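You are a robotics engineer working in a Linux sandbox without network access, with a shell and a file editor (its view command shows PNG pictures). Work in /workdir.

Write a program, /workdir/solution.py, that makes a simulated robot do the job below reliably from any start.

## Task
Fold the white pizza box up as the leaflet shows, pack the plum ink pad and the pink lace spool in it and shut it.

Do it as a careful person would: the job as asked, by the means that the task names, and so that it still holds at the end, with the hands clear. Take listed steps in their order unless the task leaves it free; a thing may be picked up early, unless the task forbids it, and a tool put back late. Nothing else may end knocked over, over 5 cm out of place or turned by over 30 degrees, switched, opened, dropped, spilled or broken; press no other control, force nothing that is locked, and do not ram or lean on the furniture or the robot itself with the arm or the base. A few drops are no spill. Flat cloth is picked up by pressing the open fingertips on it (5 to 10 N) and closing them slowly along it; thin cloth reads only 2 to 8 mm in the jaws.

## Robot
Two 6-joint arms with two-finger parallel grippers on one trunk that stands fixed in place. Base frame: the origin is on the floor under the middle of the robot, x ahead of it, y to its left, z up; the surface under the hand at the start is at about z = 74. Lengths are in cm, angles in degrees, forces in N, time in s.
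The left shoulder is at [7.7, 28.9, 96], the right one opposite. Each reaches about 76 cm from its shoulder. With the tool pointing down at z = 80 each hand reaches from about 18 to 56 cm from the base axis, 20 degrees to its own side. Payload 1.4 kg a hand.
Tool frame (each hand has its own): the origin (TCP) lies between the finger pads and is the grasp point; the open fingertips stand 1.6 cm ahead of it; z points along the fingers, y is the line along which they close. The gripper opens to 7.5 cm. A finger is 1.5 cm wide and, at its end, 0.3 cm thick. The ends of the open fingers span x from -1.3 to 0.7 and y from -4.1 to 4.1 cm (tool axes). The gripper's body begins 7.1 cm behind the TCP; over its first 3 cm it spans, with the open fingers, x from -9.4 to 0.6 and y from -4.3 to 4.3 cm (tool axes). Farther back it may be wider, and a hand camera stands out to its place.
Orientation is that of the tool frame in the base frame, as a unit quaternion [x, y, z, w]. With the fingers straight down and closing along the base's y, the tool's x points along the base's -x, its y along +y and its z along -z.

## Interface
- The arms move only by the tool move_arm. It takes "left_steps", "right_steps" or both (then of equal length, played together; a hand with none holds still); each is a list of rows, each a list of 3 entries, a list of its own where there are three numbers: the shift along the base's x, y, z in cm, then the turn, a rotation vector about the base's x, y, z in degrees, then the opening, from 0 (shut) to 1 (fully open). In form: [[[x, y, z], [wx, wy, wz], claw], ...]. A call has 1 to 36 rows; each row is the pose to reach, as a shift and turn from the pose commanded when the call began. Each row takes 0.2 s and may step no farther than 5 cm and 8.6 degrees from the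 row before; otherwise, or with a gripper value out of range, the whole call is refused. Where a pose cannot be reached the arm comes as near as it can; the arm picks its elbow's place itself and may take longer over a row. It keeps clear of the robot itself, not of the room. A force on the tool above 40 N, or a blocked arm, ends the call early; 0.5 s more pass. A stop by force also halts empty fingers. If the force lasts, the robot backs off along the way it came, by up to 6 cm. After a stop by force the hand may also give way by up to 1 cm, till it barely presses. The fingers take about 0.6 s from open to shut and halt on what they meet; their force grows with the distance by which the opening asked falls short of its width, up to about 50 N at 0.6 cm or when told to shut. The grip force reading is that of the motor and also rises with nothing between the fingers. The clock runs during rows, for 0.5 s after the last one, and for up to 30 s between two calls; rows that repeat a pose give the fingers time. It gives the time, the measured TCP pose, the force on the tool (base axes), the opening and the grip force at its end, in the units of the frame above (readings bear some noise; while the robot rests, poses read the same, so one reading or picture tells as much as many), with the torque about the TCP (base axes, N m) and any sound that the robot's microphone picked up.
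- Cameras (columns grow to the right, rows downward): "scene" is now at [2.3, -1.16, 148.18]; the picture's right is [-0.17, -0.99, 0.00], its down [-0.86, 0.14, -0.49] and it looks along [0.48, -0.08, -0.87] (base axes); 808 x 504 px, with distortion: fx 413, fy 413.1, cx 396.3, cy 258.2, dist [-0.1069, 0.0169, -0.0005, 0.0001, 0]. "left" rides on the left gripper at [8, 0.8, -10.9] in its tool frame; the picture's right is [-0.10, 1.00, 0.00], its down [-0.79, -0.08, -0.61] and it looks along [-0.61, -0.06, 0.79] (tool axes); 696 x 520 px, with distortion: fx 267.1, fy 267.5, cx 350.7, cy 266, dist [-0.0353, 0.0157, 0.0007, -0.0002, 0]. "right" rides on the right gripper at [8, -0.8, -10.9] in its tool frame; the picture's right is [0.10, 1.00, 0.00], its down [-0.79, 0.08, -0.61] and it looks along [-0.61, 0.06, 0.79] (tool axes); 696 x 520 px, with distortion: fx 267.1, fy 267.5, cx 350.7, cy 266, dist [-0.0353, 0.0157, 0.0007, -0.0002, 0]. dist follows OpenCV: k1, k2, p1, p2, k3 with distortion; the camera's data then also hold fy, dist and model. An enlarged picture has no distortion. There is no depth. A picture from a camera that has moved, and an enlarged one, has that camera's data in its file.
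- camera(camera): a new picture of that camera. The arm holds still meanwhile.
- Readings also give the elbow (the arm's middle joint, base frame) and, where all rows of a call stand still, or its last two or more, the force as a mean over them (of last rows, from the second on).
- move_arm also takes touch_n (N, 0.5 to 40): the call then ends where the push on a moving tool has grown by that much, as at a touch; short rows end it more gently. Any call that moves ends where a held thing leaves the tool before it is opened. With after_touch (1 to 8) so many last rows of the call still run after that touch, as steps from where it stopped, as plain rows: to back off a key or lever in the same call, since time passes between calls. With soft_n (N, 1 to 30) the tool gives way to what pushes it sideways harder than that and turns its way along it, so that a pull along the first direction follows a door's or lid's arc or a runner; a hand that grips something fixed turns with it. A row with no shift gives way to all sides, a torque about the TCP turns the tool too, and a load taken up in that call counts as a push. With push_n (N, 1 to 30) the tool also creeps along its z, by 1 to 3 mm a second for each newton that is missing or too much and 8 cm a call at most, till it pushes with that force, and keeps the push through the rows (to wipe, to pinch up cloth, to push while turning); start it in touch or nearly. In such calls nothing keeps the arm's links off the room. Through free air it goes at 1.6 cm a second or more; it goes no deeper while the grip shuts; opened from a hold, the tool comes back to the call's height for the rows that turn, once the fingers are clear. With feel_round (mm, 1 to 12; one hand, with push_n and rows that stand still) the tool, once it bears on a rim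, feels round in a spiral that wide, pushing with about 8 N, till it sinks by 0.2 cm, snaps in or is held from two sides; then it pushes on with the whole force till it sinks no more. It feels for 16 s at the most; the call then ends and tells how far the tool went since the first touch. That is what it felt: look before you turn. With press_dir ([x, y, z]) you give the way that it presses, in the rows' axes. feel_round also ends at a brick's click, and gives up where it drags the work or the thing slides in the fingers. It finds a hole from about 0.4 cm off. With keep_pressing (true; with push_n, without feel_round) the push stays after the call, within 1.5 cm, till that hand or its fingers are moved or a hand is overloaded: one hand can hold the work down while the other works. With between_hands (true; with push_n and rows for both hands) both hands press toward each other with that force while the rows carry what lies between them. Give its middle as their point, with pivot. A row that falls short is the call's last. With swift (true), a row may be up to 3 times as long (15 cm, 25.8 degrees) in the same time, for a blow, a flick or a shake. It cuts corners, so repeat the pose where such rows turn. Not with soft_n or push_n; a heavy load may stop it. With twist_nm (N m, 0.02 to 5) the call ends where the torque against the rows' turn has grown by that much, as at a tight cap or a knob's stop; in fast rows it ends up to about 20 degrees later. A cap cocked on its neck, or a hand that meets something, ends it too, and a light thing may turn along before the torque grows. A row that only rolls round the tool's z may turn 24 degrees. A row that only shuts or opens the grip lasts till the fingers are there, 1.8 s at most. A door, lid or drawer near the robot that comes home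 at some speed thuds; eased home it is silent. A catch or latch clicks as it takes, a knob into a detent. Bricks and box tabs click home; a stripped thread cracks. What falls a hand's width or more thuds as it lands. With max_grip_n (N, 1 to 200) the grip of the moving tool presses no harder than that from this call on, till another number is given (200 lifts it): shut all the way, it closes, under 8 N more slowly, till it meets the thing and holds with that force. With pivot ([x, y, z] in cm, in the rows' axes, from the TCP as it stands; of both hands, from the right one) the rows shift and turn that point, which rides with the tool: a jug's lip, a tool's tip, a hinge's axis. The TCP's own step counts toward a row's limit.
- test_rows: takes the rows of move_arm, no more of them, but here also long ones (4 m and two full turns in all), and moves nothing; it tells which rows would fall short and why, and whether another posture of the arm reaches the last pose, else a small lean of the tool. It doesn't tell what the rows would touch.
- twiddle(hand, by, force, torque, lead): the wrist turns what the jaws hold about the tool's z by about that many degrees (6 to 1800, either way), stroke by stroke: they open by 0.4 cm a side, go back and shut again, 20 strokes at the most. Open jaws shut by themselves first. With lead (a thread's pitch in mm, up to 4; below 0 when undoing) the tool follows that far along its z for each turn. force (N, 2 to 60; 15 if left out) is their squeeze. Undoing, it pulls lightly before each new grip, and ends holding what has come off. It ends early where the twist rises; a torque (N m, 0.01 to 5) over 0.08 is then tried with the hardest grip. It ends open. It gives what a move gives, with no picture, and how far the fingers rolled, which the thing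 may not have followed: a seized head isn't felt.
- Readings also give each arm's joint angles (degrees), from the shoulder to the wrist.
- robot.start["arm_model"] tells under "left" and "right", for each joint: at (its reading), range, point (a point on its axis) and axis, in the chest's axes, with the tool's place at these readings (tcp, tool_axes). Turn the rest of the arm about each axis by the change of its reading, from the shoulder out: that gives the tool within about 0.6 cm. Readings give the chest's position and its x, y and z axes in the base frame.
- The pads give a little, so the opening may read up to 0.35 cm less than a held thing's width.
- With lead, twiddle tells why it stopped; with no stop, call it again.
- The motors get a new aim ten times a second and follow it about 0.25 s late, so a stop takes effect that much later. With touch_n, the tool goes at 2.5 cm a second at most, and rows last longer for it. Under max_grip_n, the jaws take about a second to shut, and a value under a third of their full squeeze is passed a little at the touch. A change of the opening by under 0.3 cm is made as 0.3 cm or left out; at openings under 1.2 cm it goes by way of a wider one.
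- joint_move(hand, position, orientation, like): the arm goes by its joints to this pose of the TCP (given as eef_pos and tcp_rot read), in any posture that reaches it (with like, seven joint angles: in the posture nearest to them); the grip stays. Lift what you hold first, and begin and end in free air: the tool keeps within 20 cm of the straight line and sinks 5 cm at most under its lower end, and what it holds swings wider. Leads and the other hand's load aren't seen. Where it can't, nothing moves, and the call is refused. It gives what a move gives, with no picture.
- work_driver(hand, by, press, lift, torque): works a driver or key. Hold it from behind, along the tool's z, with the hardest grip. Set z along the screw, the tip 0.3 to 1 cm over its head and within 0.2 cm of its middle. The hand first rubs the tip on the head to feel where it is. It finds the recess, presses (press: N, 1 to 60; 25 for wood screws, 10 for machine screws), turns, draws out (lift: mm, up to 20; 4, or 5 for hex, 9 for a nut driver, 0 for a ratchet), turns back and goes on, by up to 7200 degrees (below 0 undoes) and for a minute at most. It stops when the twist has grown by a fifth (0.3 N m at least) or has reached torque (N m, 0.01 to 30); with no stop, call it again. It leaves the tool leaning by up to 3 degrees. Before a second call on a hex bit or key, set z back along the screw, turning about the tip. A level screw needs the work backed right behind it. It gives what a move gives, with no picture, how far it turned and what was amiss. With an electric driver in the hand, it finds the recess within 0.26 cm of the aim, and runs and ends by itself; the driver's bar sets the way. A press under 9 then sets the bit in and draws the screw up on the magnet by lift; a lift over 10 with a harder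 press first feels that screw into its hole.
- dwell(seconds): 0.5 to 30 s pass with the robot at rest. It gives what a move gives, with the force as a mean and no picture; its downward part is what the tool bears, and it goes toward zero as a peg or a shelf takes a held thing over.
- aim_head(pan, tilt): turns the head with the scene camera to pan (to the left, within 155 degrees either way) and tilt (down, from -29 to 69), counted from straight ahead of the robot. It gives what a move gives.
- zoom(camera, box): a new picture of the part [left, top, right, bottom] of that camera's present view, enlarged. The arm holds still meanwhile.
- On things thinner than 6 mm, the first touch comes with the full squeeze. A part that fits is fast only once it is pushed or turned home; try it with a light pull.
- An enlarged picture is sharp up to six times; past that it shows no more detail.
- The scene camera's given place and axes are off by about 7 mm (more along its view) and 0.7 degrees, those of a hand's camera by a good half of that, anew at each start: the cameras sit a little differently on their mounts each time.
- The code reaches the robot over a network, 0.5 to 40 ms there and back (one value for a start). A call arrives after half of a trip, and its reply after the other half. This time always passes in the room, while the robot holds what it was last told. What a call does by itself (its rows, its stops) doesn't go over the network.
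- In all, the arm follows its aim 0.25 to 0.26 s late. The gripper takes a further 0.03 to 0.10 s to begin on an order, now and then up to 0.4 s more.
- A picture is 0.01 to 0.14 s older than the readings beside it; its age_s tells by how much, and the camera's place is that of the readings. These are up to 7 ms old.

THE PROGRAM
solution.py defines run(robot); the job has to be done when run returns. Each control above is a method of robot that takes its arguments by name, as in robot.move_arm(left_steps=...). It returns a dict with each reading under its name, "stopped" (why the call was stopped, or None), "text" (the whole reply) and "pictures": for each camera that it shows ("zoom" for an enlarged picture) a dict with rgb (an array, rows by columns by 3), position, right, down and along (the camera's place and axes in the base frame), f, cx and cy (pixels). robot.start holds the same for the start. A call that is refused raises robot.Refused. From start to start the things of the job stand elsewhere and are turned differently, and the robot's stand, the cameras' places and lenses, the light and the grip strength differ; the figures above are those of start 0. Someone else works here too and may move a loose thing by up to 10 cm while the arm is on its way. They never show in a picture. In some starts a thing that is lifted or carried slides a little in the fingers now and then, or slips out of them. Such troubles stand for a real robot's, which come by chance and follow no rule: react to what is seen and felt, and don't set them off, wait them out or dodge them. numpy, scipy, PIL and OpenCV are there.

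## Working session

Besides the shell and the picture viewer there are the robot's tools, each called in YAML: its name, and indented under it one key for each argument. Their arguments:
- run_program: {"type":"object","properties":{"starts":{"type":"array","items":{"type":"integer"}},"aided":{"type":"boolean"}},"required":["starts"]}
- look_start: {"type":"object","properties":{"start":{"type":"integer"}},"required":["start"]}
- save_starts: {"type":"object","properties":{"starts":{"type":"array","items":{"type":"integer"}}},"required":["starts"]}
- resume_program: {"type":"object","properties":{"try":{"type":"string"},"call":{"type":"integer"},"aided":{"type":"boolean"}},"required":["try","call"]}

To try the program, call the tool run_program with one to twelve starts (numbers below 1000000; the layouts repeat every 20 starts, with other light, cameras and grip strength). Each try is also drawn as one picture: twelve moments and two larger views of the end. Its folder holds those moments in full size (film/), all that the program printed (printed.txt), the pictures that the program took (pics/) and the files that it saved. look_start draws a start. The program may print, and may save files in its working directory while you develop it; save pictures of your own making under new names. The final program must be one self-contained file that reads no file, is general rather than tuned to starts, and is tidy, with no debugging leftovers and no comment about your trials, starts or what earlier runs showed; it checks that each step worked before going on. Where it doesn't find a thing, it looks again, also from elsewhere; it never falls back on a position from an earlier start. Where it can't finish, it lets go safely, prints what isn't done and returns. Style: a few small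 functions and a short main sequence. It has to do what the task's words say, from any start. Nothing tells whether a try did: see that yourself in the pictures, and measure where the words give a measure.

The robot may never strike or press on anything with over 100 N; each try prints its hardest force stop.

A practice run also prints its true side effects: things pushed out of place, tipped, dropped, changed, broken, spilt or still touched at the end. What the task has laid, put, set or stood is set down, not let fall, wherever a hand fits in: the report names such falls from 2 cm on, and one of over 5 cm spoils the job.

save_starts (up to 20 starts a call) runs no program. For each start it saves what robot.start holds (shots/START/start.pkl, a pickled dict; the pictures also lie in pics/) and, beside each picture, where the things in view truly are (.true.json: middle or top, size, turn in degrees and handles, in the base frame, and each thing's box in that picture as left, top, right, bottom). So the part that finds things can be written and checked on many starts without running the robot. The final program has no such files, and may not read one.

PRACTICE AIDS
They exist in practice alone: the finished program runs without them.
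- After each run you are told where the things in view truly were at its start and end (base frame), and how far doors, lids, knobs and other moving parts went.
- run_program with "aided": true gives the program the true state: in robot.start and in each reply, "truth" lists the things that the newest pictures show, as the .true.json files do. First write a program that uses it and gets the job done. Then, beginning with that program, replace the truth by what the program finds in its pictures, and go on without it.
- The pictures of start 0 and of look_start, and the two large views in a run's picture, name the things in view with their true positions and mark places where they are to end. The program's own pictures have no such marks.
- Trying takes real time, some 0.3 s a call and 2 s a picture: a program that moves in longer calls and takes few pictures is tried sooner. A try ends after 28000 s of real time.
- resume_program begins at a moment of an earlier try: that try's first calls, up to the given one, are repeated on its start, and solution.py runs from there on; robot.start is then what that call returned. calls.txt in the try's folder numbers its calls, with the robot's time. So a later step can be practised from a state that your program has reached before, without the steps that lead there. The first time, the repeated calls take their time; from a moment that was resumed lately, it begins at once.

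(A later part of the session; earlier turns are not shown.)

```bash
cd /workdir && cat src/b_seeing.py; cat dev/debug.py dev/b.py dev/x2.py dev/load.py dev/sub.py
```

```text
# ---------------------------------------------------------------- seeing

class Camera:
    """A picture, with the place and the lens that it was taken through."""

    def __init__(self, picture):
        self.image = cv2.GaussianBlur(picture["rgb"].astype(np.float32), (0, 0), 0.8) + 1
        self.p = np.array(picture["position"], float)
        left, _, right = np.linalg.svd(np.column_stack([picture[axis] for axis in ("right", "down", "along")]))
        self.R = left @ right
        self.f = np.array([picture["f"], picture.get("fy", picture["f"])], float)
        self.c = np.array([picture["cx"], picture["cy"]], float)
        self.dist = np.array(picture.get("dist", np.zeros(5)), float)

    def at(self, p, R):
        other = copy.copy(self)
        other.p, other.R = p, R
        return other

    def nudged(self, x, centre):
        R = turn(x[3:])
        return self.at(centre + R @ (self.p - centre) + x[:3], R @ self.R)

    def pixels(self, points):
        d = (np.asarray(points) - self.p) @ self.R
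        xy = d[..., :2] / np.maximum(d[..., 2:], 0.1)
        r2 = np.minimum((xy**2).sum(-1, keepdims=True), 4.0)
        k1, k2, p1, p2 = self.dist[:4]
        skew = 2 * xy[..., :1] * xy[..., 1:] * [p1, p2] + (r2 + 2 * xy**2) * [p2, p1]
        return self.c + self.f * (xy * (1 + k1 * r2 + k2 * r2**2) + skew)

    def on_level(self, pixels, z):
        K = np.array([[self.f[0], 0, self.c[0]], [0, self.f[1], self.c[1]], [0, 0, 1]])
        xy = cv2.undistortPoints(np.array(pixels, float).reshape(-1, 1, 2), K, self.dist).reshape(-1, 2)
        rays = np.column_stack([xy, np.ones(len(xy))]) @ self.R.T
        return self.p + rays * ((z - self.p[2]) / rays[:, 2:])

    def whiteness(self):
        return 2 * self.image[..., 2] / (self.image[..., 0] + self.image[..., 1])

    def dark(self, share):
        brightness = self.image.max(2)
        return (brightness < share * np.percentile(brightness[::4, ::4], 90)).astype(np.uint8)

    def from_above(self, image):
        """The image laid on the table, in the cells of GRID."""
        return cv2.remap(image, self.pixels(GRID).astype(np.float32), None, cv2.INTER_LINEAR)


CELL = 0.5
GRID = np.dstack([*np.meshgrid(np.arange(10, 90, CELL), np.arange(-65, 65, CELL), indexing="ij"), np.full((160, 260), TABLE)])


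def sample(image, pixels):
    return map_coordinates(image, [pixels[..., 1], pixels[..., 0]], order=1, cval=np.nan)


def fill(canvas, polygons, value):
    for polygon in np.clip(polygons, -2000, 4000):
        cv2.fillPoly(canvas, [np.round(16 * polygon).astype(np.int32)], value, shift=4)
    return canvas


def climb(score, x, directions, steps):
    """Pattern search for the greatest score."""
    best = score(x)
    for step in steps:
        for _ in range(10):
            before = best
            for direction in directions:
                for trial in (x + step * direction, x - step * direction):
                    value = score(trial)
                    if value > best:
                        x, best = trial, value
                        break
            if best == before:
                break
    return x, best


def cut_edges(length, clear):
    """The blank's cut edges in short pieces: panel number, both ends and outward normal of each."""
    outlines = [np.array(panel[3], np.float32) for panel in PANELS.values()]
    pieces = []
    for number, outline in enumerate(outlines):
        for a, b in zip(outline, np.roll(outline, -1, 0)):
            normal = unit([(b - a)[1], (a - b)[0]])
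            stops = np.linspace(a, b, int(np.linalg.norm(b - a) / length) + 1)
            for start, end in zip(stops, stops[1:]):
                beyond = [tuple(map(float, (start + end) / 2 + d * normal)) for d in clear]
                if all(cv2.pointPolygonTest(other, point, False) < 0 for other in outlines for point in beyond):
                    pieces.append((number, [[*start, 0], [*end, 0]], [*normal, 0]))
    return [np.array(column) for column in zip(*pieces)]


CUT_PANEL, CUT_ENDS, CUT_NORMAL = cut_edges(0.9, (0.1, 0.35))
_, RIM_ENDS, RIM_NORMAL = cut_edges(0.5, (0.15, 0.5, 0.9))
FACES = np.array([[(u, v, 0) for u, v in (panel[3] + panel[3][-1:] * 12)[:12]] for panel in PANELS.values()])


def rim_of(box, angles):
    """Points along the card's cut edges."""
    R, t = (np.array(column)[CUT_PANEL] for column in zip(*folded(angles).values()))
    return ((CUT_ENDS[:, :1] @ R.transpose(0, 2, 1))[:, 0] + t) @ box[1].T + box[0]


def drawn(cam, box, angles, canvas):
    """Marks on the canvas where the camera would see the card's white faces, not its brown edges."""
    cam = cam.at(box[1].T @ (cam.p - box[0]), box[1].T @ cam.R)
    R, t = (np.array(column) for column in zip(*folded(angles).values()))
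    half = CARD / 2 * R[:, None, :, 2]
    faces = FACES @ R.transpose(0, 2, 1) + t[:, None]
    fill(canvas, cam.pixels(np.vstack([faces + half, faces - half])), 1)
    ends = CUT_ENDS @ R[CUT_PANEL].transpose(0, 2, 1) + t[CUT_PANEL, None]
    middle, eye = (ends.mean(1) - t[:, None]) @ R, (cam.p - t[:, None]) @ R
    share = middle[..., 2:] / (middle[..., 2:] - eye[..., 2:] + 1e-9)
    hit = (middle + share * (eye - middle))[..., :2]
    covered = (hit > FACES.min(1)[:, None, :2]) & (hit < FACES.max(1)[:, None, :2]) & (share > 0.003) & (share < 1)
    facing_eye = ((eye[CUT_PANEL, 0] - CUT_ENDS[:, 0]) * CUT_NORMAL).sum(1) > 0
    strips = np.hstack([ends + half[CUT_PANEL], (ends - half[CUT_PANEL])[:, ::-1]])
    shown = cam.pixels(strips[facing_eye & ~covered.all(2).any(0)])
    return cv2.fillPoly(canvas, list(np.round(16 * np.clip(shown, -2000, 4000)).astype(np.int32)), 0, shift=4)


def hidden_by_robot(cam, arms):
    mask = cv2.dilate(cv2.morphologyEx(cam.dark(0.4), cv2.MORPH_OPEN, np.ones((7, 7))), np.ones((7, 7)))
    for arm in arms:
        for point in np.vstack([np.linspace(a, b, 12) for a, b in zip(arm.points[1:4], arm.points[2:5])]):
            depth = (point - cam.p) @ cam.R[:, 2]
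            if depth > 10:
                cv2.circle(mask, tuple(map(int, cam.pixels(point))), int(7.5 * cam.f[0] / depth), 1, -1)
    return mask > 0


def card_evidence(cam, hidden):
    """1 where the picture shows white card, -1 where it shows wood or a cut edge, 0 where unknown."""
    whiteness = cam.whiteness()
    near_grey = whiteness[~hidden & (whiteness > 0.7) & (whiteness < 1.15)][::7]
    level = np.percentile(near_grey, (20, 97)).mean()
    for _ in range(4):
        wood, card = np.median(near_grey[near_grey < level]), np.percentile(near_grey[near_grey >= level], 60)
        level = wood + 0.45 * (card - wood)
    return np.where(hidden, 0, np.clip((whiteness - level) / (0.25 * (card - wood)), -1, 1)).astype(np.float32)


def flat_template(yaw, size=150):
    faces = (FACES @ turn(yaw * UP).T)[..., 1::-1]
    return fill(np.zeros((size, size), np.uint8), faces / CELL + size // 2, 1)


def find_blank(evidence):
    """The place of the flat blank in a view from above, and how well its shape fits there (up to 1)."""
    padded, found = cv2.copyMakeBorder(evidence, 75, 75, 75, 75, cv2.BORDER_CONSTANT, value=0), []
    for yaw in range(-60, 61, 3):
        inside = flat_template(yaw)
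        around = cv2.dilate(inside, np.ones((9, 9))) - inside
        template = (inside / inside.sum() - around / around.sum()).astype(np.float32) / 2
        _, best, _, (column, row) = cv2.minMaxLoc(cv2.matchTemplate(padded, template, cv2.TM_CCORR)[:-1, :-1])
        found.append((best, *GRID[row, column, :2], yaw))
    return np.array(max(found)[1:]), max(found)[0]


def fit_box(cam, evidence, backdrop, place, angles, free):
    """Shifts the box and bends its free creases till its drawing agrees best with the picture."""
    def score(x):
        mask = drawn(cam, box_at(*x[:3]), {**angles, **dict(zip(free, x[3:]))}, backdrop.copy())
        return cv2.mean(evidence, mask)[0] * cv2.countNonZero(mask)

    x = np.r_[place, [angles[name] for name in free]]
    axes, lowest = np.eye(len(x)), np.array([-60 if "ear" in name else -8 for name in free])
    shifts = [axes[0], axes[1], 4 * axes[2], 4 * axes[2] - 0.45 * axes[0]]
    bends = list(axes[3:]) + [axes[3 + i] - axes[3 + j] for i, a in enumerate(free) for j, b in enumerate(free) if PANELS[b][0] == a]
    x, _ = climb(score, x, shifts, (2, 0.7, 0.25))
    for _ in range(2):
        for bend in bends:
            trials = x + np.outer(np.arange(-120, 121, 3), bend)
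            x = max([x, *(trial for trial in trials if (lowest < trial[3:]).all() and trial[3:].max() < 125)], key=score)
        x, _ = climb(score, x, shifts + [10 * bend for bend in bends], (0.3, 0.12, 0.05))
    mask = drawn(cam, box_at(*x[:3]), {**angles, **dict(zip(free, x[3:]))}, np.zeros_like(backdrop)) > 0
    return x[:3], dict(zip(free, x[3:])), evidence[mask].sum() / (abs(evidence[mask]).sum() + 1)


def fit_flat(cam, centre, box, reaches, cm, deg):
    """Moves the camera about centre till the flat blank's rim lies on the picture's edges.

    Returns the camera, how firmly the picture holds it, and the number of rim points that fit.
    """
    points, normals = (RIM_ENDS.mean(1) + CARD * UP) @ box[1].T + box[0], RIM_NORMAL @ box[1].T
    dark = cv2.dilate(cam.dark(0.3), np.ones((5, 5))).astype(np.float32)
    x, prior = np.zeros(6), np.repeat([1 / cm, 1 / deg], 3) ** 2
    for reach in reaches:
        now = cam.nudged(x, centre)
        at = now.pixels(points)
        out = (now.pixels(points + 0.05 * np.cross(UP, normals)) - at)[:, ::-1] * [1, -1]
        out *= np.sign(((now.pixels(points + 0.05 * normals) - at) * out).sum(1))[:, None]
        out /= np.linalg.norm(out, axis=1, keepdims=True) + 1e-9
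        line = at[:, None] + out[:, None] * np.arange(-reach, reach + 0.1, 0.25)[:, None]
        image, gap = (250 * cam.whiteness(), 2) if reach > 4 else (cam.image[..., 2], 1)
        step = np.nan_to_num(sample(image, line - gap * out[:, None]) - sample(image, line + gap * out[:, None]))
        step[sample(dark, line) > 0] = 0
        ok = (step.max(1) > 10) & ((points - now.p) @ now.R[:, 2] > 0.45 * np.linalg.norm(points - now.p, axis=1))
        found = line[np.arange(len(points)), step.argmax(1)][ok]

        def miss(y):
            return ((cam.nudged(y, centre).pixels(points[ok]) - found) * out[ok]).sum(1)

        scale = max(0.5, reach / 4)
        for _ in range(4):
            r = miss(x)
            J = np.column_stack([(miss(x + 1e-3 * axis) - r) / 1e-3 for axis in np.eye(6)])
            weight = 1 / (1 + (r / scale) ** 2) / (4 * scale) ** 2
            firmness = J.T @ (J * weight[:, None])
            x = x - np.linalg.solve(firmness + np.diag(prior), J.T @ (weight * r) + prior * x)
    return cam.nudged(x, centre), firmness, int((abs(miss(x)) < 1).sum())


def finger_corners(cam, read, width):
    """The two fingertips' corners in the tool frame and in the hand camera's picture."""
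    points, pixels = TIP + np.outer([-1, 1], (width / 2 + 0.12) * Y), []
    for x, y in (cam.pixels(read[0] + points @ read[1].T) - 20).astype(int):
        grey = cv2.resize(cam.image[y:y + 48, x:x + 40].mean(2), None, fx=6, fy=6, interpolation=cv2.INTER_CUBIC)
        _, labels = cv2.connectedComponents((grey < (np.percentile(grey, 3) + np.median(grey[:40])) / 2).astype(np.uint8))
        rows, columns = np.nonzero(labels == np.bincount(labels[-1], minlength=2)[1:].argmax() + 1)
        if not len(rows):
            return None
        pixels.append([x + (columns[rows < rows.min() + 15].mean() + 0.5) / 6 - 0.5, y + rows.min() / 6 - 0.5])
    return points, np.array(pixels)


Item = namedtuple("Item", "name hand rim height width keep_off colour")
PAD = Item("plum ink pad", "left", np.array([(u * 2.4, v * 3.4, 0) for u in (-1, 1) for v in (-1, 1)]), 1.7, 5.0, 30.5,
           lambda r, g, b: (b > 1.35 * g) & (r > 1.15 * g) & (b > 0.95 * r))
SPOOL = Item("pink lace spool", "right", np.array([(*cs(a), 0) for a in range(0, 360, 20)]) * 2.7, 1.8, 5.4, 28.0,
             lambda r, g, b: (r > 1.3 * g) & (b > 0.86 * g) & (r > 1.12 * b))


def find_item(cam, item, near=None, level=TABLE):
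    """The place (x, y, yaw) of an item that lies flat, from the patch of its colour; None if unseen."""
    def outline(x):
        rim = item.rim @ turn(x[2] * UP).T + [x[0], x[1], level]
        return cv2.convexHull(cam.pixels(np.vstack([rim, rim + item.height * UP])).astype(np.float32))

    def overlap(x):
        mine = outline(x)
        both = cv2.intersectConvexConvex(mine, patch)[0]
        return both / (cv2.contourArea(mine) + cv2.contourArea(patch) - both + 1e-6)

    mask = (item.colour(*cam.image.transpose(2, 0, 1)) & (cam.image.max(2) > 30)).astype(np.uint8)
    mask = cv2.morphologyEx(cv2.morphologyEx(mask, cv2.MORPH_OPEN, np.ones((2, 2))), cv2.MORPH_CLOSE, np.ones((5, 5)))
    found = [(0.0, None)]
    for contour in cv2.findContours(mask, cv2.RETR_EXTERNAL, cv2.CHAIN_APPROX_SIMPLE)[0]:
        patch = cv2.convexHull(contour).astype(np.float32)
        x, y, _ = cam.on_level(patch.mean(0), level + item.height / 2)[0]
        if cv2.contourArea(patch) > 150 and (near is None or math.dist((x, y), near[:2]) < 14):
            start = max((np.array([x, y, yaw]) for yaw in range(-90, 90, 15)), key=overlap)
            found.append(climb(overlap, start, np.diag([1, 1, 15]), (0.5, 0.2, 0.08, 0.03))[::-1])
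    fit, place = max(found, key=lambda pair: pair[0])
    return place if fit > 0.72 else None


# ================================================================ DEV LAYER
import pickle, base64, zlib, time, signal
np.set_printoptions(precision=2, suppress=True, linewidth=200)
NAMES = {"left side": "far", "right side": "near", "left front ear": "far front ear", "right front ear": "near front ear", "left back ear": "far back ear", "right back ear": "near back ear", "front wall": "front", "wall top": "top", "inner wall": "inner", "back wall": "back", "lid": "lid", "lid flap": "flap", "left lid wing": "far wing", "right lid wing": "near wing"}
SHORT = lambda n: n if " " not in n else "".join(w[0] for w in n.split())
class DBG: calls = 0; log = []; marks = {}; told = {}; verbose = 0; lines = []; looks = []
def say(*a, level=0):
    s = re.sub(r"\[ +", "[", re.sub(" +", " ", " ".join(map(str, a))))
    DBG.lines.append(s)
    if level <= DBG.verbose: print(s)
def truth(cell):
    t = cell.reply.get("truth") or []
    return {x["name"].replace("white pizza box ", ""): x for x in (t["things"] if isinstance(t, dict) else t)}
def true_place(cell):
    b = truth(cell).get("white pizza box")
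    return None if not b or "centre" not in b else np.array([*b["centre"][:2], (b["yaw"] + 360) % 360 - 180, b["tilt"]])
def true_angles(cell):
    T = truth(cell); return {v: T[k]["now"] for k, v in NAMES.items() if k in T and "now" in T[k]}
_call = Cell.call
def call(self, control, **k):
    r = _call(self, control, **k); DBG.calls += 1
    A = true_angles(self); ch = {n: a for n, a in A.items() if abs(a - DBG.told.get(n, 0)) >= 1.5}; DBG.told.update(ch)
    import traceback
    where = "<".join(f.name for f in traceback.extract_stack()[::-1] if f.name not in ("call", "play", "move", "go", "<module>", "<lambda>", "run", "achieve", "_achieve", "look_", "do_job", "experiment", "persist", "prepare", "touch_") and "solution" in f.filename)[:26]
    DBG.log.append((DBG.calls, control, where, dict(self.aim), {a: b for a, b in r.items() if a not in ("pictures", "arm_model")}))
    heard = [l for l in r["text"].split("\n") if "heard" in l]
    if control == "move_arm":
        s = f"#{DBG.calls} {where}"
        for h in HANDS:
            if h + "_steps" in k and self.read(h)[0][2] < 90: s += f" {h[0].upper()}{self.box[1].T @ (self.model[h].tool(joints(h, *self.read(h)))[0] - self.box[0])}|{np.linalg.norm(r[h + '_wrist_force']):.0f} w{self.width(h):.1f}"
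        say(s, true_place(self), *(f"{SHORT(n)}={a:.0f}" for n, a in ch.items()), *heard, level=2)
    if r["stopped"] or "out of reach" in r["text"]: say(f"#{DBG.calls} {where} STOP", (r["stopped"] or "")[:110], [l[:150] for l in r["text"].split("\n") if "out of reach" in l], level=1 if "left the tool" in (r["stopped"] or "") else 0)
    return r
Cell.call = call
_fit = fit_box
def fit_box(*a):
    out = _fit(*a); DBG.fit = out[2]; DBG.looks.append((DBG.calls, a[0].p, a[0].R, a[3:], out)); return out
_look = Cell.look
def look_(self, *free, **expected):
    try: return _look(self, *free, **expected)
    finally:
        A, tp = true_angles(self), true_place(self)
        say(f"#{DBG.calls} look", np.round(place_of(self.box), 1), "" if tp is None else np.round(place_of(self.box) - tp[:3], 1), f"fit {DBG.fit:.2f}", *(f"{SHORT(n)}={self.angles[n]:.0f}" + (f"/{A[n]:.0f}" if n in A else "") for n in (*free, *expected)), level=1)
Cell.look = look_
_touch = Cell.touch
def touch_(self, hand, way):
    z = self.model[hand].x[2]; _touch(self, hand, way); say(f"touch {hand} {self.model[hand].x[2] - z:.2f}", level=1)
Cell.touch = touch_
def mark(cell, tag):
    d = {k: v for k, v in cell.__dict__.items() if k not in ("robot", "reply", "model", "eye", "items")}
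    d.update(x={h: (m.x, 0) for h, m in cell.model.items()}, eye={**cell.eye.__dict__, "image": None}, items={n: p for n, (_, p) in cell.items.items()}, calls=DBG.calls)
    DBG.marks[tag] = zlib.compress(pickle.dumps(d)); say("MARK", tag, DBG.calls, level=1)
def restore(cell, blob):
    d = pickle.loads(zlib.decompress(blob))
    for h, (x, droop) in d.pop("x").items(): cell.model[h].x = x
    cell.eye = Camera.__new__(Camera); cell.eye.__dict__.update(d.pop("eye"), image=np.zeros((504, 808, 3), np.float32))
    cell.items = {n: (PAD if n == PAD.name else SPOOL, p) for n, p in d.pop("items").items()}
    DBG.calls = d.pop("calls"); cell.__dict__.update(d)
    return cell
def flush():
    pickle.dump(DBG.marks, open("marks.pkl", "wb")); pickle.dump((DBG.log, DBG.looks), open("log.pkl", "wb")); open("trace.txt", "w").write("\n".join(DBG.lines))
_Stopped_init = Stopped.__init__
def _stopped(self, *a): _Stopped_init(self, *a); say("Stopped:", str(a[0])[:60])
Stopped.__init__ = _stopped
_achieve = achieve
class Enough(Exception): pass
DBG.until = None
def achieve(cell, step, shift):
    if is_done(cell, step): return
    n = DBG.calls
    try: _achieve(cell, step, shift)
    finally:
        A = true_angles(cell)
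        say(f"== {step.what} #{n}-{DBG.calls} at", np.round(place_of(cell.box)), *(f"{SHORT(k)}={cell.angles[k]:.0f}" + (f"/{A[k]:.0f}" if k in A else "") for k in "+".join(step.limits).split("+")))
    mark(cell, step.what)
    if DBG.until and DBG.until in step.what: raise Enough()
_persist = persist
def persist(cell, what, attempt):
    n = DBG.calls; _persist(cell, what, attempt); say(f"== {what} #{n}-{DBG.calls}", level=0 if "pack" in what or DBG.calls - n > 40 else 1); mark(cell, what)
    if DBG.until and DBG.until in what: raise Enough()
def run(robot):
    import resource; resource.setrlimit(resource.RLIMIT_CPU, (1500, 1500))
    DBG.calls = 0; DBG.log = []; DBG.marks = {}; DBG.told = {}; DBG.lines = []; DBG.looks = []
    cell = Cell(robot); t = time.time()
    if STATE: restore(cell, base64.b64decode(STATE))
    try: experiment(cell)
    except (Unfinished, Stopped, Enough) as why: say("ENDED:", why)
    finally: say(f"calls {DBG.calls} real {time.time() - t:.0f}s"); flush()
#!/usr/bin/env python3
"""b.py exp.py [rundir tag]: src + dev layer + experiment -> solution.py"""
import sys,glob,pickle,base64,zlib
src=''.join(open(f).read() for f in sorted(glob.glob('/workdir/src/*.py')))+open('/workdir/dev/debug.py').read()
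state=None
if len(sys.argv)>2:
    blob=pickle.load(open(glob.glob(f'/workdir/runs/{sys.argv[2]}')[0]+'/marks.pkl','rb'))[sys.argv[3]]
    state=base64.b64encode(blob); print('resume call',pickle.loads(zlib.decompress(blob))['calls'],len(state))
src+=f'STATE={state!r}\n'+open('/workdir/dev/'+sys.argv[1]).read()
compile(src,'solution.py','exec'); open('/workdir/solution.py','w').write(src)
def experiment(cell):
    DBG.verbose = 1; DBG.until = "lock"
    do_job(cell)
"""exec this to get the final program's names (offline work)"""
import sys,pickle,json,glob,time
_src=''.join(open(f).read() for f in sorted(glob.glob('/workdir/src/*.py')))
open('/tmp/all.py','w').write(_src)
exec(compile(_src,'/tmp/all.py','exec'))
np.set_printoptions(precision=2,suppress=True,linewidth=200)
class Dummy:
    start=pickle.load(open('/workdir/shots/17/start.pkl','rb'))
def states():
    """(step, angles before) through the job"""
    c=Cell(Dummy()); c.distances=np.full(GRID.shape[:2],50.0); out=[]
    for st in [*tray_steps(),*lid_steps(),Step('shut',shut,{})]:
        out.append((st,dict(c.angles)))
        r=Rehearsal(c,partial(st.act,attempt=0)); c.angles=r.angles
        if 'lift the front' in st.what: c.angles['front']=3
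    return out
import zlib
def pic(path):
    p=json.load(open(path[:-4]+'.json')); p['rgb']=cv2.imread(path)[...,::-1].copy(); return p
def cell_of(run,tag='ready'):
    d=pickle.loads(zlib.decompress(pickle.load(open(glob.glob(f'/workdir/runs/{run}')[0]+'/marks.pkl','rb'))[tag])); cell=Cell(Dummy())
    for h,(x,droop) in d.pop("x").items(): cell.model[h].x=x
    cell.eye=Camera.__new__(Camera); cell.eye.__dict__.update(d.pop("eye"),image=np.zeros((504,808,3),np.float32))
    cell.items={n:(PAD if n==PAD.name else SPOOL,p) for n,p in d.pop("items").items()}; d.pop('calls'); cell.__dict__.update(d); return cell
def log_of(run): return pickle.load(open(glob.glob(f'/workdir/runs/{run}')[0]+'/log.pkl','rb'))
def sheet(ims,cols=3,w=530,out='/tmp/a.png'):
    ims=[cv2.imread(p) if isinstance(p,str) else np.ascontiguousarray(p[...,::-1]) for p in ims]
    ims=[cv2.resize(i,(w,int(w*i.shape[0]/i.shape[1])),interpolation=cv2.INTER_AREA) for i in ims]
    h=max(i.shape[0] for i in ims); S=np.zeros(((len(ims)+cols-1)//cols*h,cols*w,3),np.uint8)
    for k,i in enumerate(ims): S[k//cols*h:k//cols*h+i.shape[0],k%cols*w:(k%cols+1)*w]=i
    cv2.imwrite(out,S)
def sub(f,*pairs):
    f='/workdir/'+f; s=open(f).read()
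    for a,b in zip(pairs[::2],pairs[1::2]):
        assert s.count(a)==1,(f,a,s.count(a)); s=s.replace(a,b)
    open(f,'w').write(s)
def fn(f,name,text):
    """replace a top-level function or a method by name"""
    import re
    f='/workdir/'+f; s=open(f).read(); m=re.search(r'^( *)def '+name+r'\(',s,re.M); assert m,name
    e=re.search(r'\n\n+(?= {0,%d}\S)|\n*\Z'%len(m[1]),s[m.start():]); 
    open(f,'w').write(s[:m.start()]+text.strip('\n')+s[m.start()+e.start():])
```

View /workdir/start0/pics/000_scene.png

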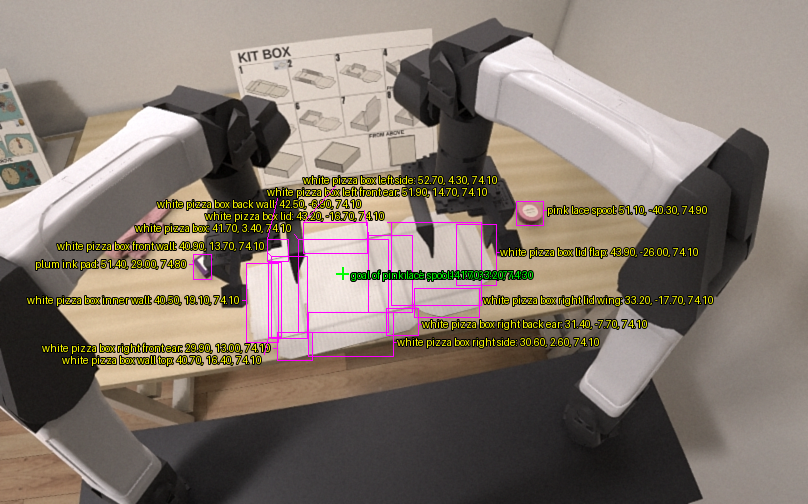

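```bash
cd /workdir && grep -n "lift the front\|raise the front\|MARK fold the near back" runs/066*/trace.txt; awk '/MARK fold the near back ear/{f=1} f' runs/066*/trace.txt | grep -v "touch\|hold_down\|stop_holding\|park" | cut -c1-170 | head -75; cat /tmp/t7.py
```

```text
198:MARK fold the near back ear in 321
222:== lift the front #321-342 at [36. 2. -4.] front=-2/0 top=35/4
223:MARK lift the front 342
241:== raise the front wall #342-358 at [36. 2. -4.] front=46/40
242:MARK raise the front wall 358
MARK fold the near back ear in 321
#323 look [36.2 2.7 -3.8] [-0.4 0.6 0.2] fit 0.97
#330 flick<lift_front L[-0.15 14.23 2.99]|2 w6.0 [36.6 2.3 -4. 0. ]
#334 flick<lift_front L[-0.36 15.87 1.91]|9 w6.0 [36.6 2.3 -4. 0. ]
#335 flick<lift_front L[-0.31 14.73 2.04]|13 w6.1 [36.6 2.3 -4. 0. ]
#336 flick<lift_front L[-0.45 8.33 8.15]|2 w6.0 [36.7 1.9 -4. 0. ] top=4 inner=35
#337 flick<lift_front L[-0.01 17.27 12.05]|3 w6.0 [36.7 1.9 -4. 0. ]
#342 look [36.3 2.4 -4.1] [-0.4 0.5 -0.1] fit 0.97 front=-2/0 top=35/4
== lift the front #321-342 at [36. 2. -4.] front=-2/0 top=35/4
MARK lift the front 342
#344 look [36.3 2.4 -4.3] [-0.4 0.5 -0.3] fit 0.96
#350 raise_front L[-0.82 18.86 10.34]|3 w3.5 [36.7 2. -4. 0. ]
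#351 raise_front L[-0.93 15.18 3.02]|4 w3.5 [36.7 2. -4. 0. ] inner=32
#352 raise_front L[-0.97 4.03 10.1 ]|6 w3.5 [36.7 2. -4. 0. ] far=86 near=86 ffe=89 nfe=89 front=85 top=12 inner=56
#353 raise_front L[-0.75 17.32 14.11]|3 w3.5 [36.7 2. -4. 0. ] ffe=84 nfe=84 front=40 top=6 inner=36
#358 look [36.1 2.5 -3.8] [-0.6 0.5 0.2] fit 0.97 top=29/6 front=46/40
== raise the front wall #342-358 at [36. 2. -4.] front=46/40
MARK raise the front wall 358
#360 look [36.2 2.5 -4. ] [-0.5 0.5 -0. ] fit 0.96
#366 roll_front L[-0.74 20.95 7. ]|1 w5.0 [36.7 2. -4. 0. ]
#367 roll_front L[-0.78 11.23 7.43]|5 w6.0 [36.7 2. -4. 0. ] ffe=88 nfe=88 front=81 top=8 inner=42
#368 roll_front L[-0.86 10.02 6.68]|5 w7.0 [36.7 2. -4. 0. ] ffe=90 nfe=90 front=90 top=11 inner=51
#369 roll_front L[-0.9 9.84 6.07]|6 w7.0 [36.7 2. -4. 0. ] top=14 inner=65
#370 roll_front L[-0.98 10.3 5.15]|7 w7.0 [36.7 2. -4. 0. ] front=87 top=18 inner=94
#371 roll_front L[-1.07 10.9 4.17]|9 w7.0 [36.7 2. -4. 0. ] front=89 inner=126
#372 roll_front L[-1.14 11.06 3.87]|13 w7.0 [36.7 2. -4. 0. ] far=88 near=88 top=19 inner=131
#374 roll_front L[-2.09 9.38 3.95]|2 w6.0 [36.7 2.3 -4. 0. ] front=87 top=16 inner=122
#375 roll_front L[-2.11 9.21 3.29]|3 w6.0 [36.7 2.3 -4. 0. ] inner=127
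#376 roll_front L[-2.11 9.37 2.55]|10 w6.0 [36.7 2.3 -4. 0. ] front=90 inner=133
#377 roll_front L[-1.73 7.49 3.1 ]|4 w3.7 [36.7 2.5 -4. 0. ] far=89 near=89 front=86 inner=121
#378 roll_front L[-1.71 7.65 2.95]|3 w2.8 [36.7 2.5 -4. 0. ] front=90 top=14 inner=136
#379 roll_front L[-1.73 7.7 2.88]|3 w2.3 [36.7 2.5 -4. 0. ] top=23
#380 roll_front L[-1.69 7.74 2.9 ]|6 w1.9 [36.7 2.5 -4. 0. ] top=31 inner=132
#381 roll_front L[-1.68 7.85 2.8 ]|4 w1.8 [36.7 2.5 -4. 0. ] top=36 inner=130
#382 roll_front L[-1.67 8.04 2.81]|3 w1.4 [36.7 2.5 -4. 0. ] top=45 inner=126
#383 roll_front L[-1.71 8.11 2.75]|2 w1.0 [36.7 2.5 -4. 0. ] top=54 inner=123
#384 roll_front L[-1.71 8.16 2.73]|3 w0.9 [36.7 2.5 -4. 0. ] top=58 inner=122
#385 roll_front L[-0.86 7.32 13.18]|9 w4.7 [36.9 3.4 -3. 30. ] ffe=85 nfe=85 front=48 top=12 inner=89 back=30
#390 look [36.2 4. -2. ] [-0.2 0.4 0. ] fit 0.97 front=52/52 top=16/21 inner=85/79 far=89 near=85
#392 look [36.1 4. -2. ] [-0.3 0.4 0. ] fit 0.97
#398 roll_front L[-0.73 20.99 7.04]|2 w5.0 [36.4 3.6 -2. 0. ]
#399 roll_front L[-0.72 10.96 7.51]|4 w6.0 [36.4 3.6 -2. 0. ]
#400 roll_front L[-1.27 9.96 6.53]|2 w7.0 [36.4 3.6 -2. 0. ]
#401 roll_front L[-1.81 10.27 5.55]|2 w7.0 [36.4 3.6 -2. 0. ]
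#402 roll_front L[-2.25 11.38 4.35]|2 w7.0 [36.4 3.6 -2. 0. ] front=40 top=24
#403 roll_front L[-2.28 12.78 3.33]|3 w7.0 [36.4 3.6 -2. 0. ] front=20 top=26 inner=92
#404 roll_front L[-2.32 13.83 2.71]|3 w7.0 [36.4 3.6 -2. 0. ] front=6 inner=95
#406 roll_front L[-2.77 10.25 3.57]|4 w6.0 [36.4 3.7 -2. 0. ] near=86 nfe=102 front=23 inner=76
#407 roll_front L[-2.38 9.95 3.02]|3 w6.0 [36.4 3.7 -2. 0. ] front=25
#408 roll_front L[-2.25 9.98 2.44]|16 w6.0 [36.4 3.7 -2. 0. ] near=87 nfe=84
#409 roll_front L[-2.24 9.42 2.55]|1 w3.6 [36.5 3.6 -2. 1. ] near=84 nfe=83 front=45 top=23 inner=63 lid=-2
#409 roll_front STOP stopped in row 4 (left hand): the held thing left the tool; the commanded pose is now the measured one []
#410 roll_front L[-2.22 8.77 2.77]|4 w3.7 R[-0.15 -4.94 1.55]|20 w0.0 [36.4 3.5 -2. 0. ] front=53 inner=58
#411 roll_front L[-2.19 9.39 2.8 ]|1 w2.9 [36.4 3.3 -2. 1. ] front=50 inner=54
#411 roll_front STOP stopped in row 3 (left hand): the held thing left the tool; the commanded pose is now the measured one []
#412 roll_front L[-2.16 8.97 2.67]|5 w2.9 R[-0.08 -4.8 1.54]|19 w0.0 [36.4 3.3 -2. 0. ] far=86 front=54 top=21 inner=52
#413 roll_front L[-2.03 9.23 2.89]|14 w2.4 [36.5 3.3 -2. 0. ] near=82 front=56 top=28 inner=42
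#414 roll_front L[-2.05 9.07 3.3 ]|18 w2.0 [36.5 3.3 -2. 0. ] front=62 inner=34
#415 roll_front L[-1.99 9.21 3.23]|24 w2.0 [36.5 3.3 -3. 0. ]
#416 roll_front L[-1.96 9.26 3.24]|25 w1.9 [36.5 3.3 -3. 0. ] top=30 inner=32
#417 roll_front L[-1.96 9.26 3.24]|23 w1.9 [36.5 3.3 -3. 0. ]
#418 roll_front L[-1.96 9.26 3.24]|23 w1.9 [36.5 3.3 -3. 0. ]
#419 roll_front L[-0.71 7.29 13.49]|3 w4.5 [36.5 3.3 -3. 0. ] nfe=84 front=31 top=27 inner=56
#426 look [36.4 3.6 -2.2] [-0. 0.3 0.8] fit 0.97 front=20/31 top=16/27 inner=82/56 far=89 near=77
#428 look [36.3 3.6 -2.6] [-0.1 0.3 0.4] fit 0.96
#434 roll_front L[-0.83 21.11 6.97]|2 w5.0 [36.5 3.4 -3. 0. ]
#435 roll_front L[-0.9 11.06 7.47]|4 w6.0 [36.5 3.4 -3. 0. ] inner=70
#436 roll_front L[-1.34 10.15 6.52]|3 w7.0 [36.5 3.4 -3. 0. ]
#437 roll_front L[-1.61 10.56 5.45]|3 w7.0 [36.5 3.4 -3. 0. ] front=20
#438 roll_front L[-2.56 11.52 4.13]|2 w7.0 [36.5 3.4 -3. 0. ]
#439 roll_front L[-3.07 13.19 3.01]|2 w7.0 [36.5 3.4 -3. 0. ]
#440 roll_front L[-3.49 14.26 2.35]|2 w7.0 [36.5 3.4 -3. 0. ] inner=68
#442 roll_front L[-2.9 10.32 3.45]|4 w6.0 [36.5 3.4 -3. 0. ] nfe=100 front=23 top=24 inner=65
#443 roll_front L[-2.73 10.08 2.82]|3 w6.0 [36.5 3.4 -3. 0. ] nfe=84
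#444 roll_front L[-2.62 10.07 2.43]|19 w6.0 [36.5 3.4 -3. 0. ]
exec(open('/workdir/dev/load.py').read())
NM={"front wall":"front","wall top":"top","inner wall":"inner"}
for run,tag,lo,hi,ops in (('063_start22','raise the front wall',361,375,None),('066_start22','raise the front wall',367,380,None)):
    log,_=log_of(run); c=cell_of(run,tag); A={}
    for i,(n,ctl,wh,aim,r) in enumerate(log[:-1]):
        for t in r.get('truth') or []:
            k=t['name'].replace('white pizza box ','')
            if k in NM and 'now' in t: A[NM[k]]=t['now']
        if lo<=n<=hi and ctl=='move_arm':
            c.reply=r; c.aim=log[i+1][3]; R,outer=facing(180,17,20,Y)
            p,f=c.feel('left',TIP-outer*c.width('left')/2*Y); p=c.box[1].T@(p-c.box[0]); f=c.box[1].T@f
            a=np.cumsum([A['front'],A['top'],A['inner']]); P=[np.array([7.9,.14])]
            for L,an in zip((4.82,.68),a): P.append(P[-1]+L*np.array(cs(an)))
            M=[(p[1]-q[0])*f[2]-(p[2]-q[1])*f[1] for q in P]
            print(n,[round(A[k]) for k in('front','top','inner')],'tip',p[1:].round(1),'F',f[1:].round(1),'r',round(np.linalg.norm(p[1:]-P[2]),1),'M',np.round(M))
```

```bash
cd /workdir && grep -n "flick<lift_front\|raise_front\|roll_front" runs/063*/trace.txt | cut -c1-170 | head -40; ls runs/066*/ runs/066*/film | head -40
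```

```text
10:#303 flick<lift_front L[-0.04 14.22 2.98]|3 w6.0 [39. -0.3 -8. 0. ]
11:#304 touch<flick<lift_front L[-0.13 14.23 2.22]|3 w6.0 [39. -0.3 -8. 0. ]
12:#305 touch<flick<lift_front L[-0.14 14.26 2.16]|11 w6.0 [39. -0.3 -8. 0. ]
13:#306 touch<flick<lift_front L[-0.17 14.27 2.11]|11 w6.0 [39. -0.3 -8. 0. ]
15:#307 flick<lift_front L[-0.44 15.82 1.8 ]|7 w6.0 [39. -0.3 -8. 0. ]
16:#308 flick<lift_front L[-0.47 14.83 1.9 ]|15 w6.1 [39. -0.3 -8. 0. ]
17:#309 flick<lift_front L[-0.29 8.86 7.86]|3 w6.0 [39. -0.4 -9. 0. ] top=4
18:#310 flick<lift_front L[-0.1 17.23 12.03]|2 w6.0 [39. -0.4 -9. 0. ]
32:#323 flick<lift_front L[-0.11 14.18 3.03]|2 w6.0 [39.1 -0.3 -9. 0. ]
33:#324 touch<flick<lift_front L[-0.13 14.22 2.31]|3 w6.0 [39.1 -0.3 -9. 0. ]
34:#325 touch<flick<lift_front L[-0.13 14.21 2.14]|3 w6.0 [39.1 -0.3 -9. 0. ] top=1
35:#326 touch<flick<lift_front L[-0.13 14.27 2.02]|13 w6.0 [39.1 -0.3 -9. 0. ]
36:#327 touch<flick<lift_front L[-0.14 14.28 1.97]|16 w6.0 [39.1 -0.3 -9. 0. ]
38:#328 flick<lift_front L[-0.35 15.79 1.89]|8 w6.0 [39.1 -0.3 -9. 0. ] top=3
39:#329 flick<lift_front L[-0.35 14.57 2.02]|14 w6.1 [39.1 -0.3 -9. 0. ]
40:#330 flick<lift_front L[-0.38 9.6 7.58]|7 w6.0 [39.1 -0.4 -9. 0. ] front=27 top=47 inner=23
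41:#331 flick<lift_front L[0.05 17.2 12.01]|3 w6.0 [39.1 -0.4 -9. 0. ] front=9 top=20 inner=8
57:#344 raise_front L[-0.74 18.88 10.38]|2 w3.5 [39.1 -0.3 -9. 0. ]
58:#345 raise_front L[-0.93 15.26 3.05]|2 w3.5 [39.1 -0.3 -9. 0. ] front=6 top=17
59:#346 raise_front L[-1.11 4.24 9.9 ]|7 w3.5 [39.1 -0.3 -9. 0. ] far=83 ffe=97 nfe=96 front=91 top=38 inner=16
60:#347 raise_front L[-0.86 17.28 14.12]|3 w3.5 [39.1 -0.3 -9. 0. ] ffe=83 nfe=83 front=44 top=20 inner=9
62:#349 stop_holding<raise_front R[-0.05 -4.87 2.54]|3 w0.0 [39.1 -0.3 -9. 0. ]
63:#350 stop_holding<raise_front R[-0.02 -4.92 10.53]|2 w0.0 [39.1 -0.3 -9. 0. ]
76:#360 roll_front L[-0.81 20.89 7.06]|1 w5.1 [39.1 -0.3 -9. 0. ]
77:#361 roll_front L[-0.87 11.24 7.37]|3 w6.0 [39.1 -0.3 -9. 0. ] near=80 ffe=89 nfe=89 front=85 top=22
78:#362 roll_front L[-0.93 10.07 6.57]|6 w7.0 [39.1 -0.3 -9. 0. ] ffe=98 nfe=97 front=91 top=39 inner=15
79:#363 roll_front L[-0.99 9.83 6.05]|10 w7.0 [39.1 -0.3 -9. 0. ] ffe=100 top=44 inner=22
80:#364 roll_front L[-1.08 9.86 5.38]|13 w7.0 [39.1 -0.3 -9. 0. ] ffe=98 top=42 inner=48
81:#365 roll_front L[-1.23 10.11 4.87]|21 w7.0 [39.1 -0.3 -9. 0. ] near=82 ffe=96 top=37 inner=65
82:#366 roll_front L[-1.27 10.86 3.84]|13 w7.1 [39.1 -0.3 -9. 0. ] far=86 near=86 ffe=89 nfe=89 front=88 top=52 inner=95
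83:#368 roll_front L[-2.35 9.24 3.76]|3 w6.0 [39.1 0. -9. 0. ] front=87 top=46 inner=94
84:#369 roll_front L[-2.27 9.13 3.15]|4 w6.0 [39.1 0. -9. 0. ] inner=98
85:#370 roll_front L[-2.3 9.18 2.54]|10 w6.0 [39.1 0. -9. 0. ] inner=102
86:#371 roll_front L[-1.87 7.47 3.03]|6 w3.7 [39.1 0.2 -9. 0. ] far=87 near=87 top=43 inner=98
87:#372 roll_front L[-1.81 7.62 2.88]|6 w2.9 [39.1 0.2 -9. 0. ] front=88 inner=109
88:#373 roll_front L[-1.88 7.67 2.82]|2 w2.1 [39.1 0.2 -9. 0. ] top=46 inner=116
89:#374 roll_front L[-1.85 7.75 2.79]|5 w1.6 [39.1 0.2 -9. 0. ] front=90 top=49 inner=121
90:#375 roll_front L[-1.75 7.88 2.72]|3 w1.6 [39.1 0.2 -9. 0. ]
91:#376 roll_front L[-1.8 7.99 2.71]|1 w1.2 [39.1 0.2 -9. 0. ] top=53
92:#376 roll_front STOP stopped in row 2 (left hand): the held thing left the tool; the commanded pose is now the measured one []
runs/066_start22/:
calls.txt
film
film.png
log.pkl
marks.pkl
pics
printed.txt
solution.py
trace.txt

runs/066_start22/film:
00_121s.png
01_144s.png
02_181s.png
03_216s.png
04_260s.png
05_328s.png
06_385s.png
07_484s.png
08_572s.png
09_675s.png
10_834s.png
11_944s.png
```

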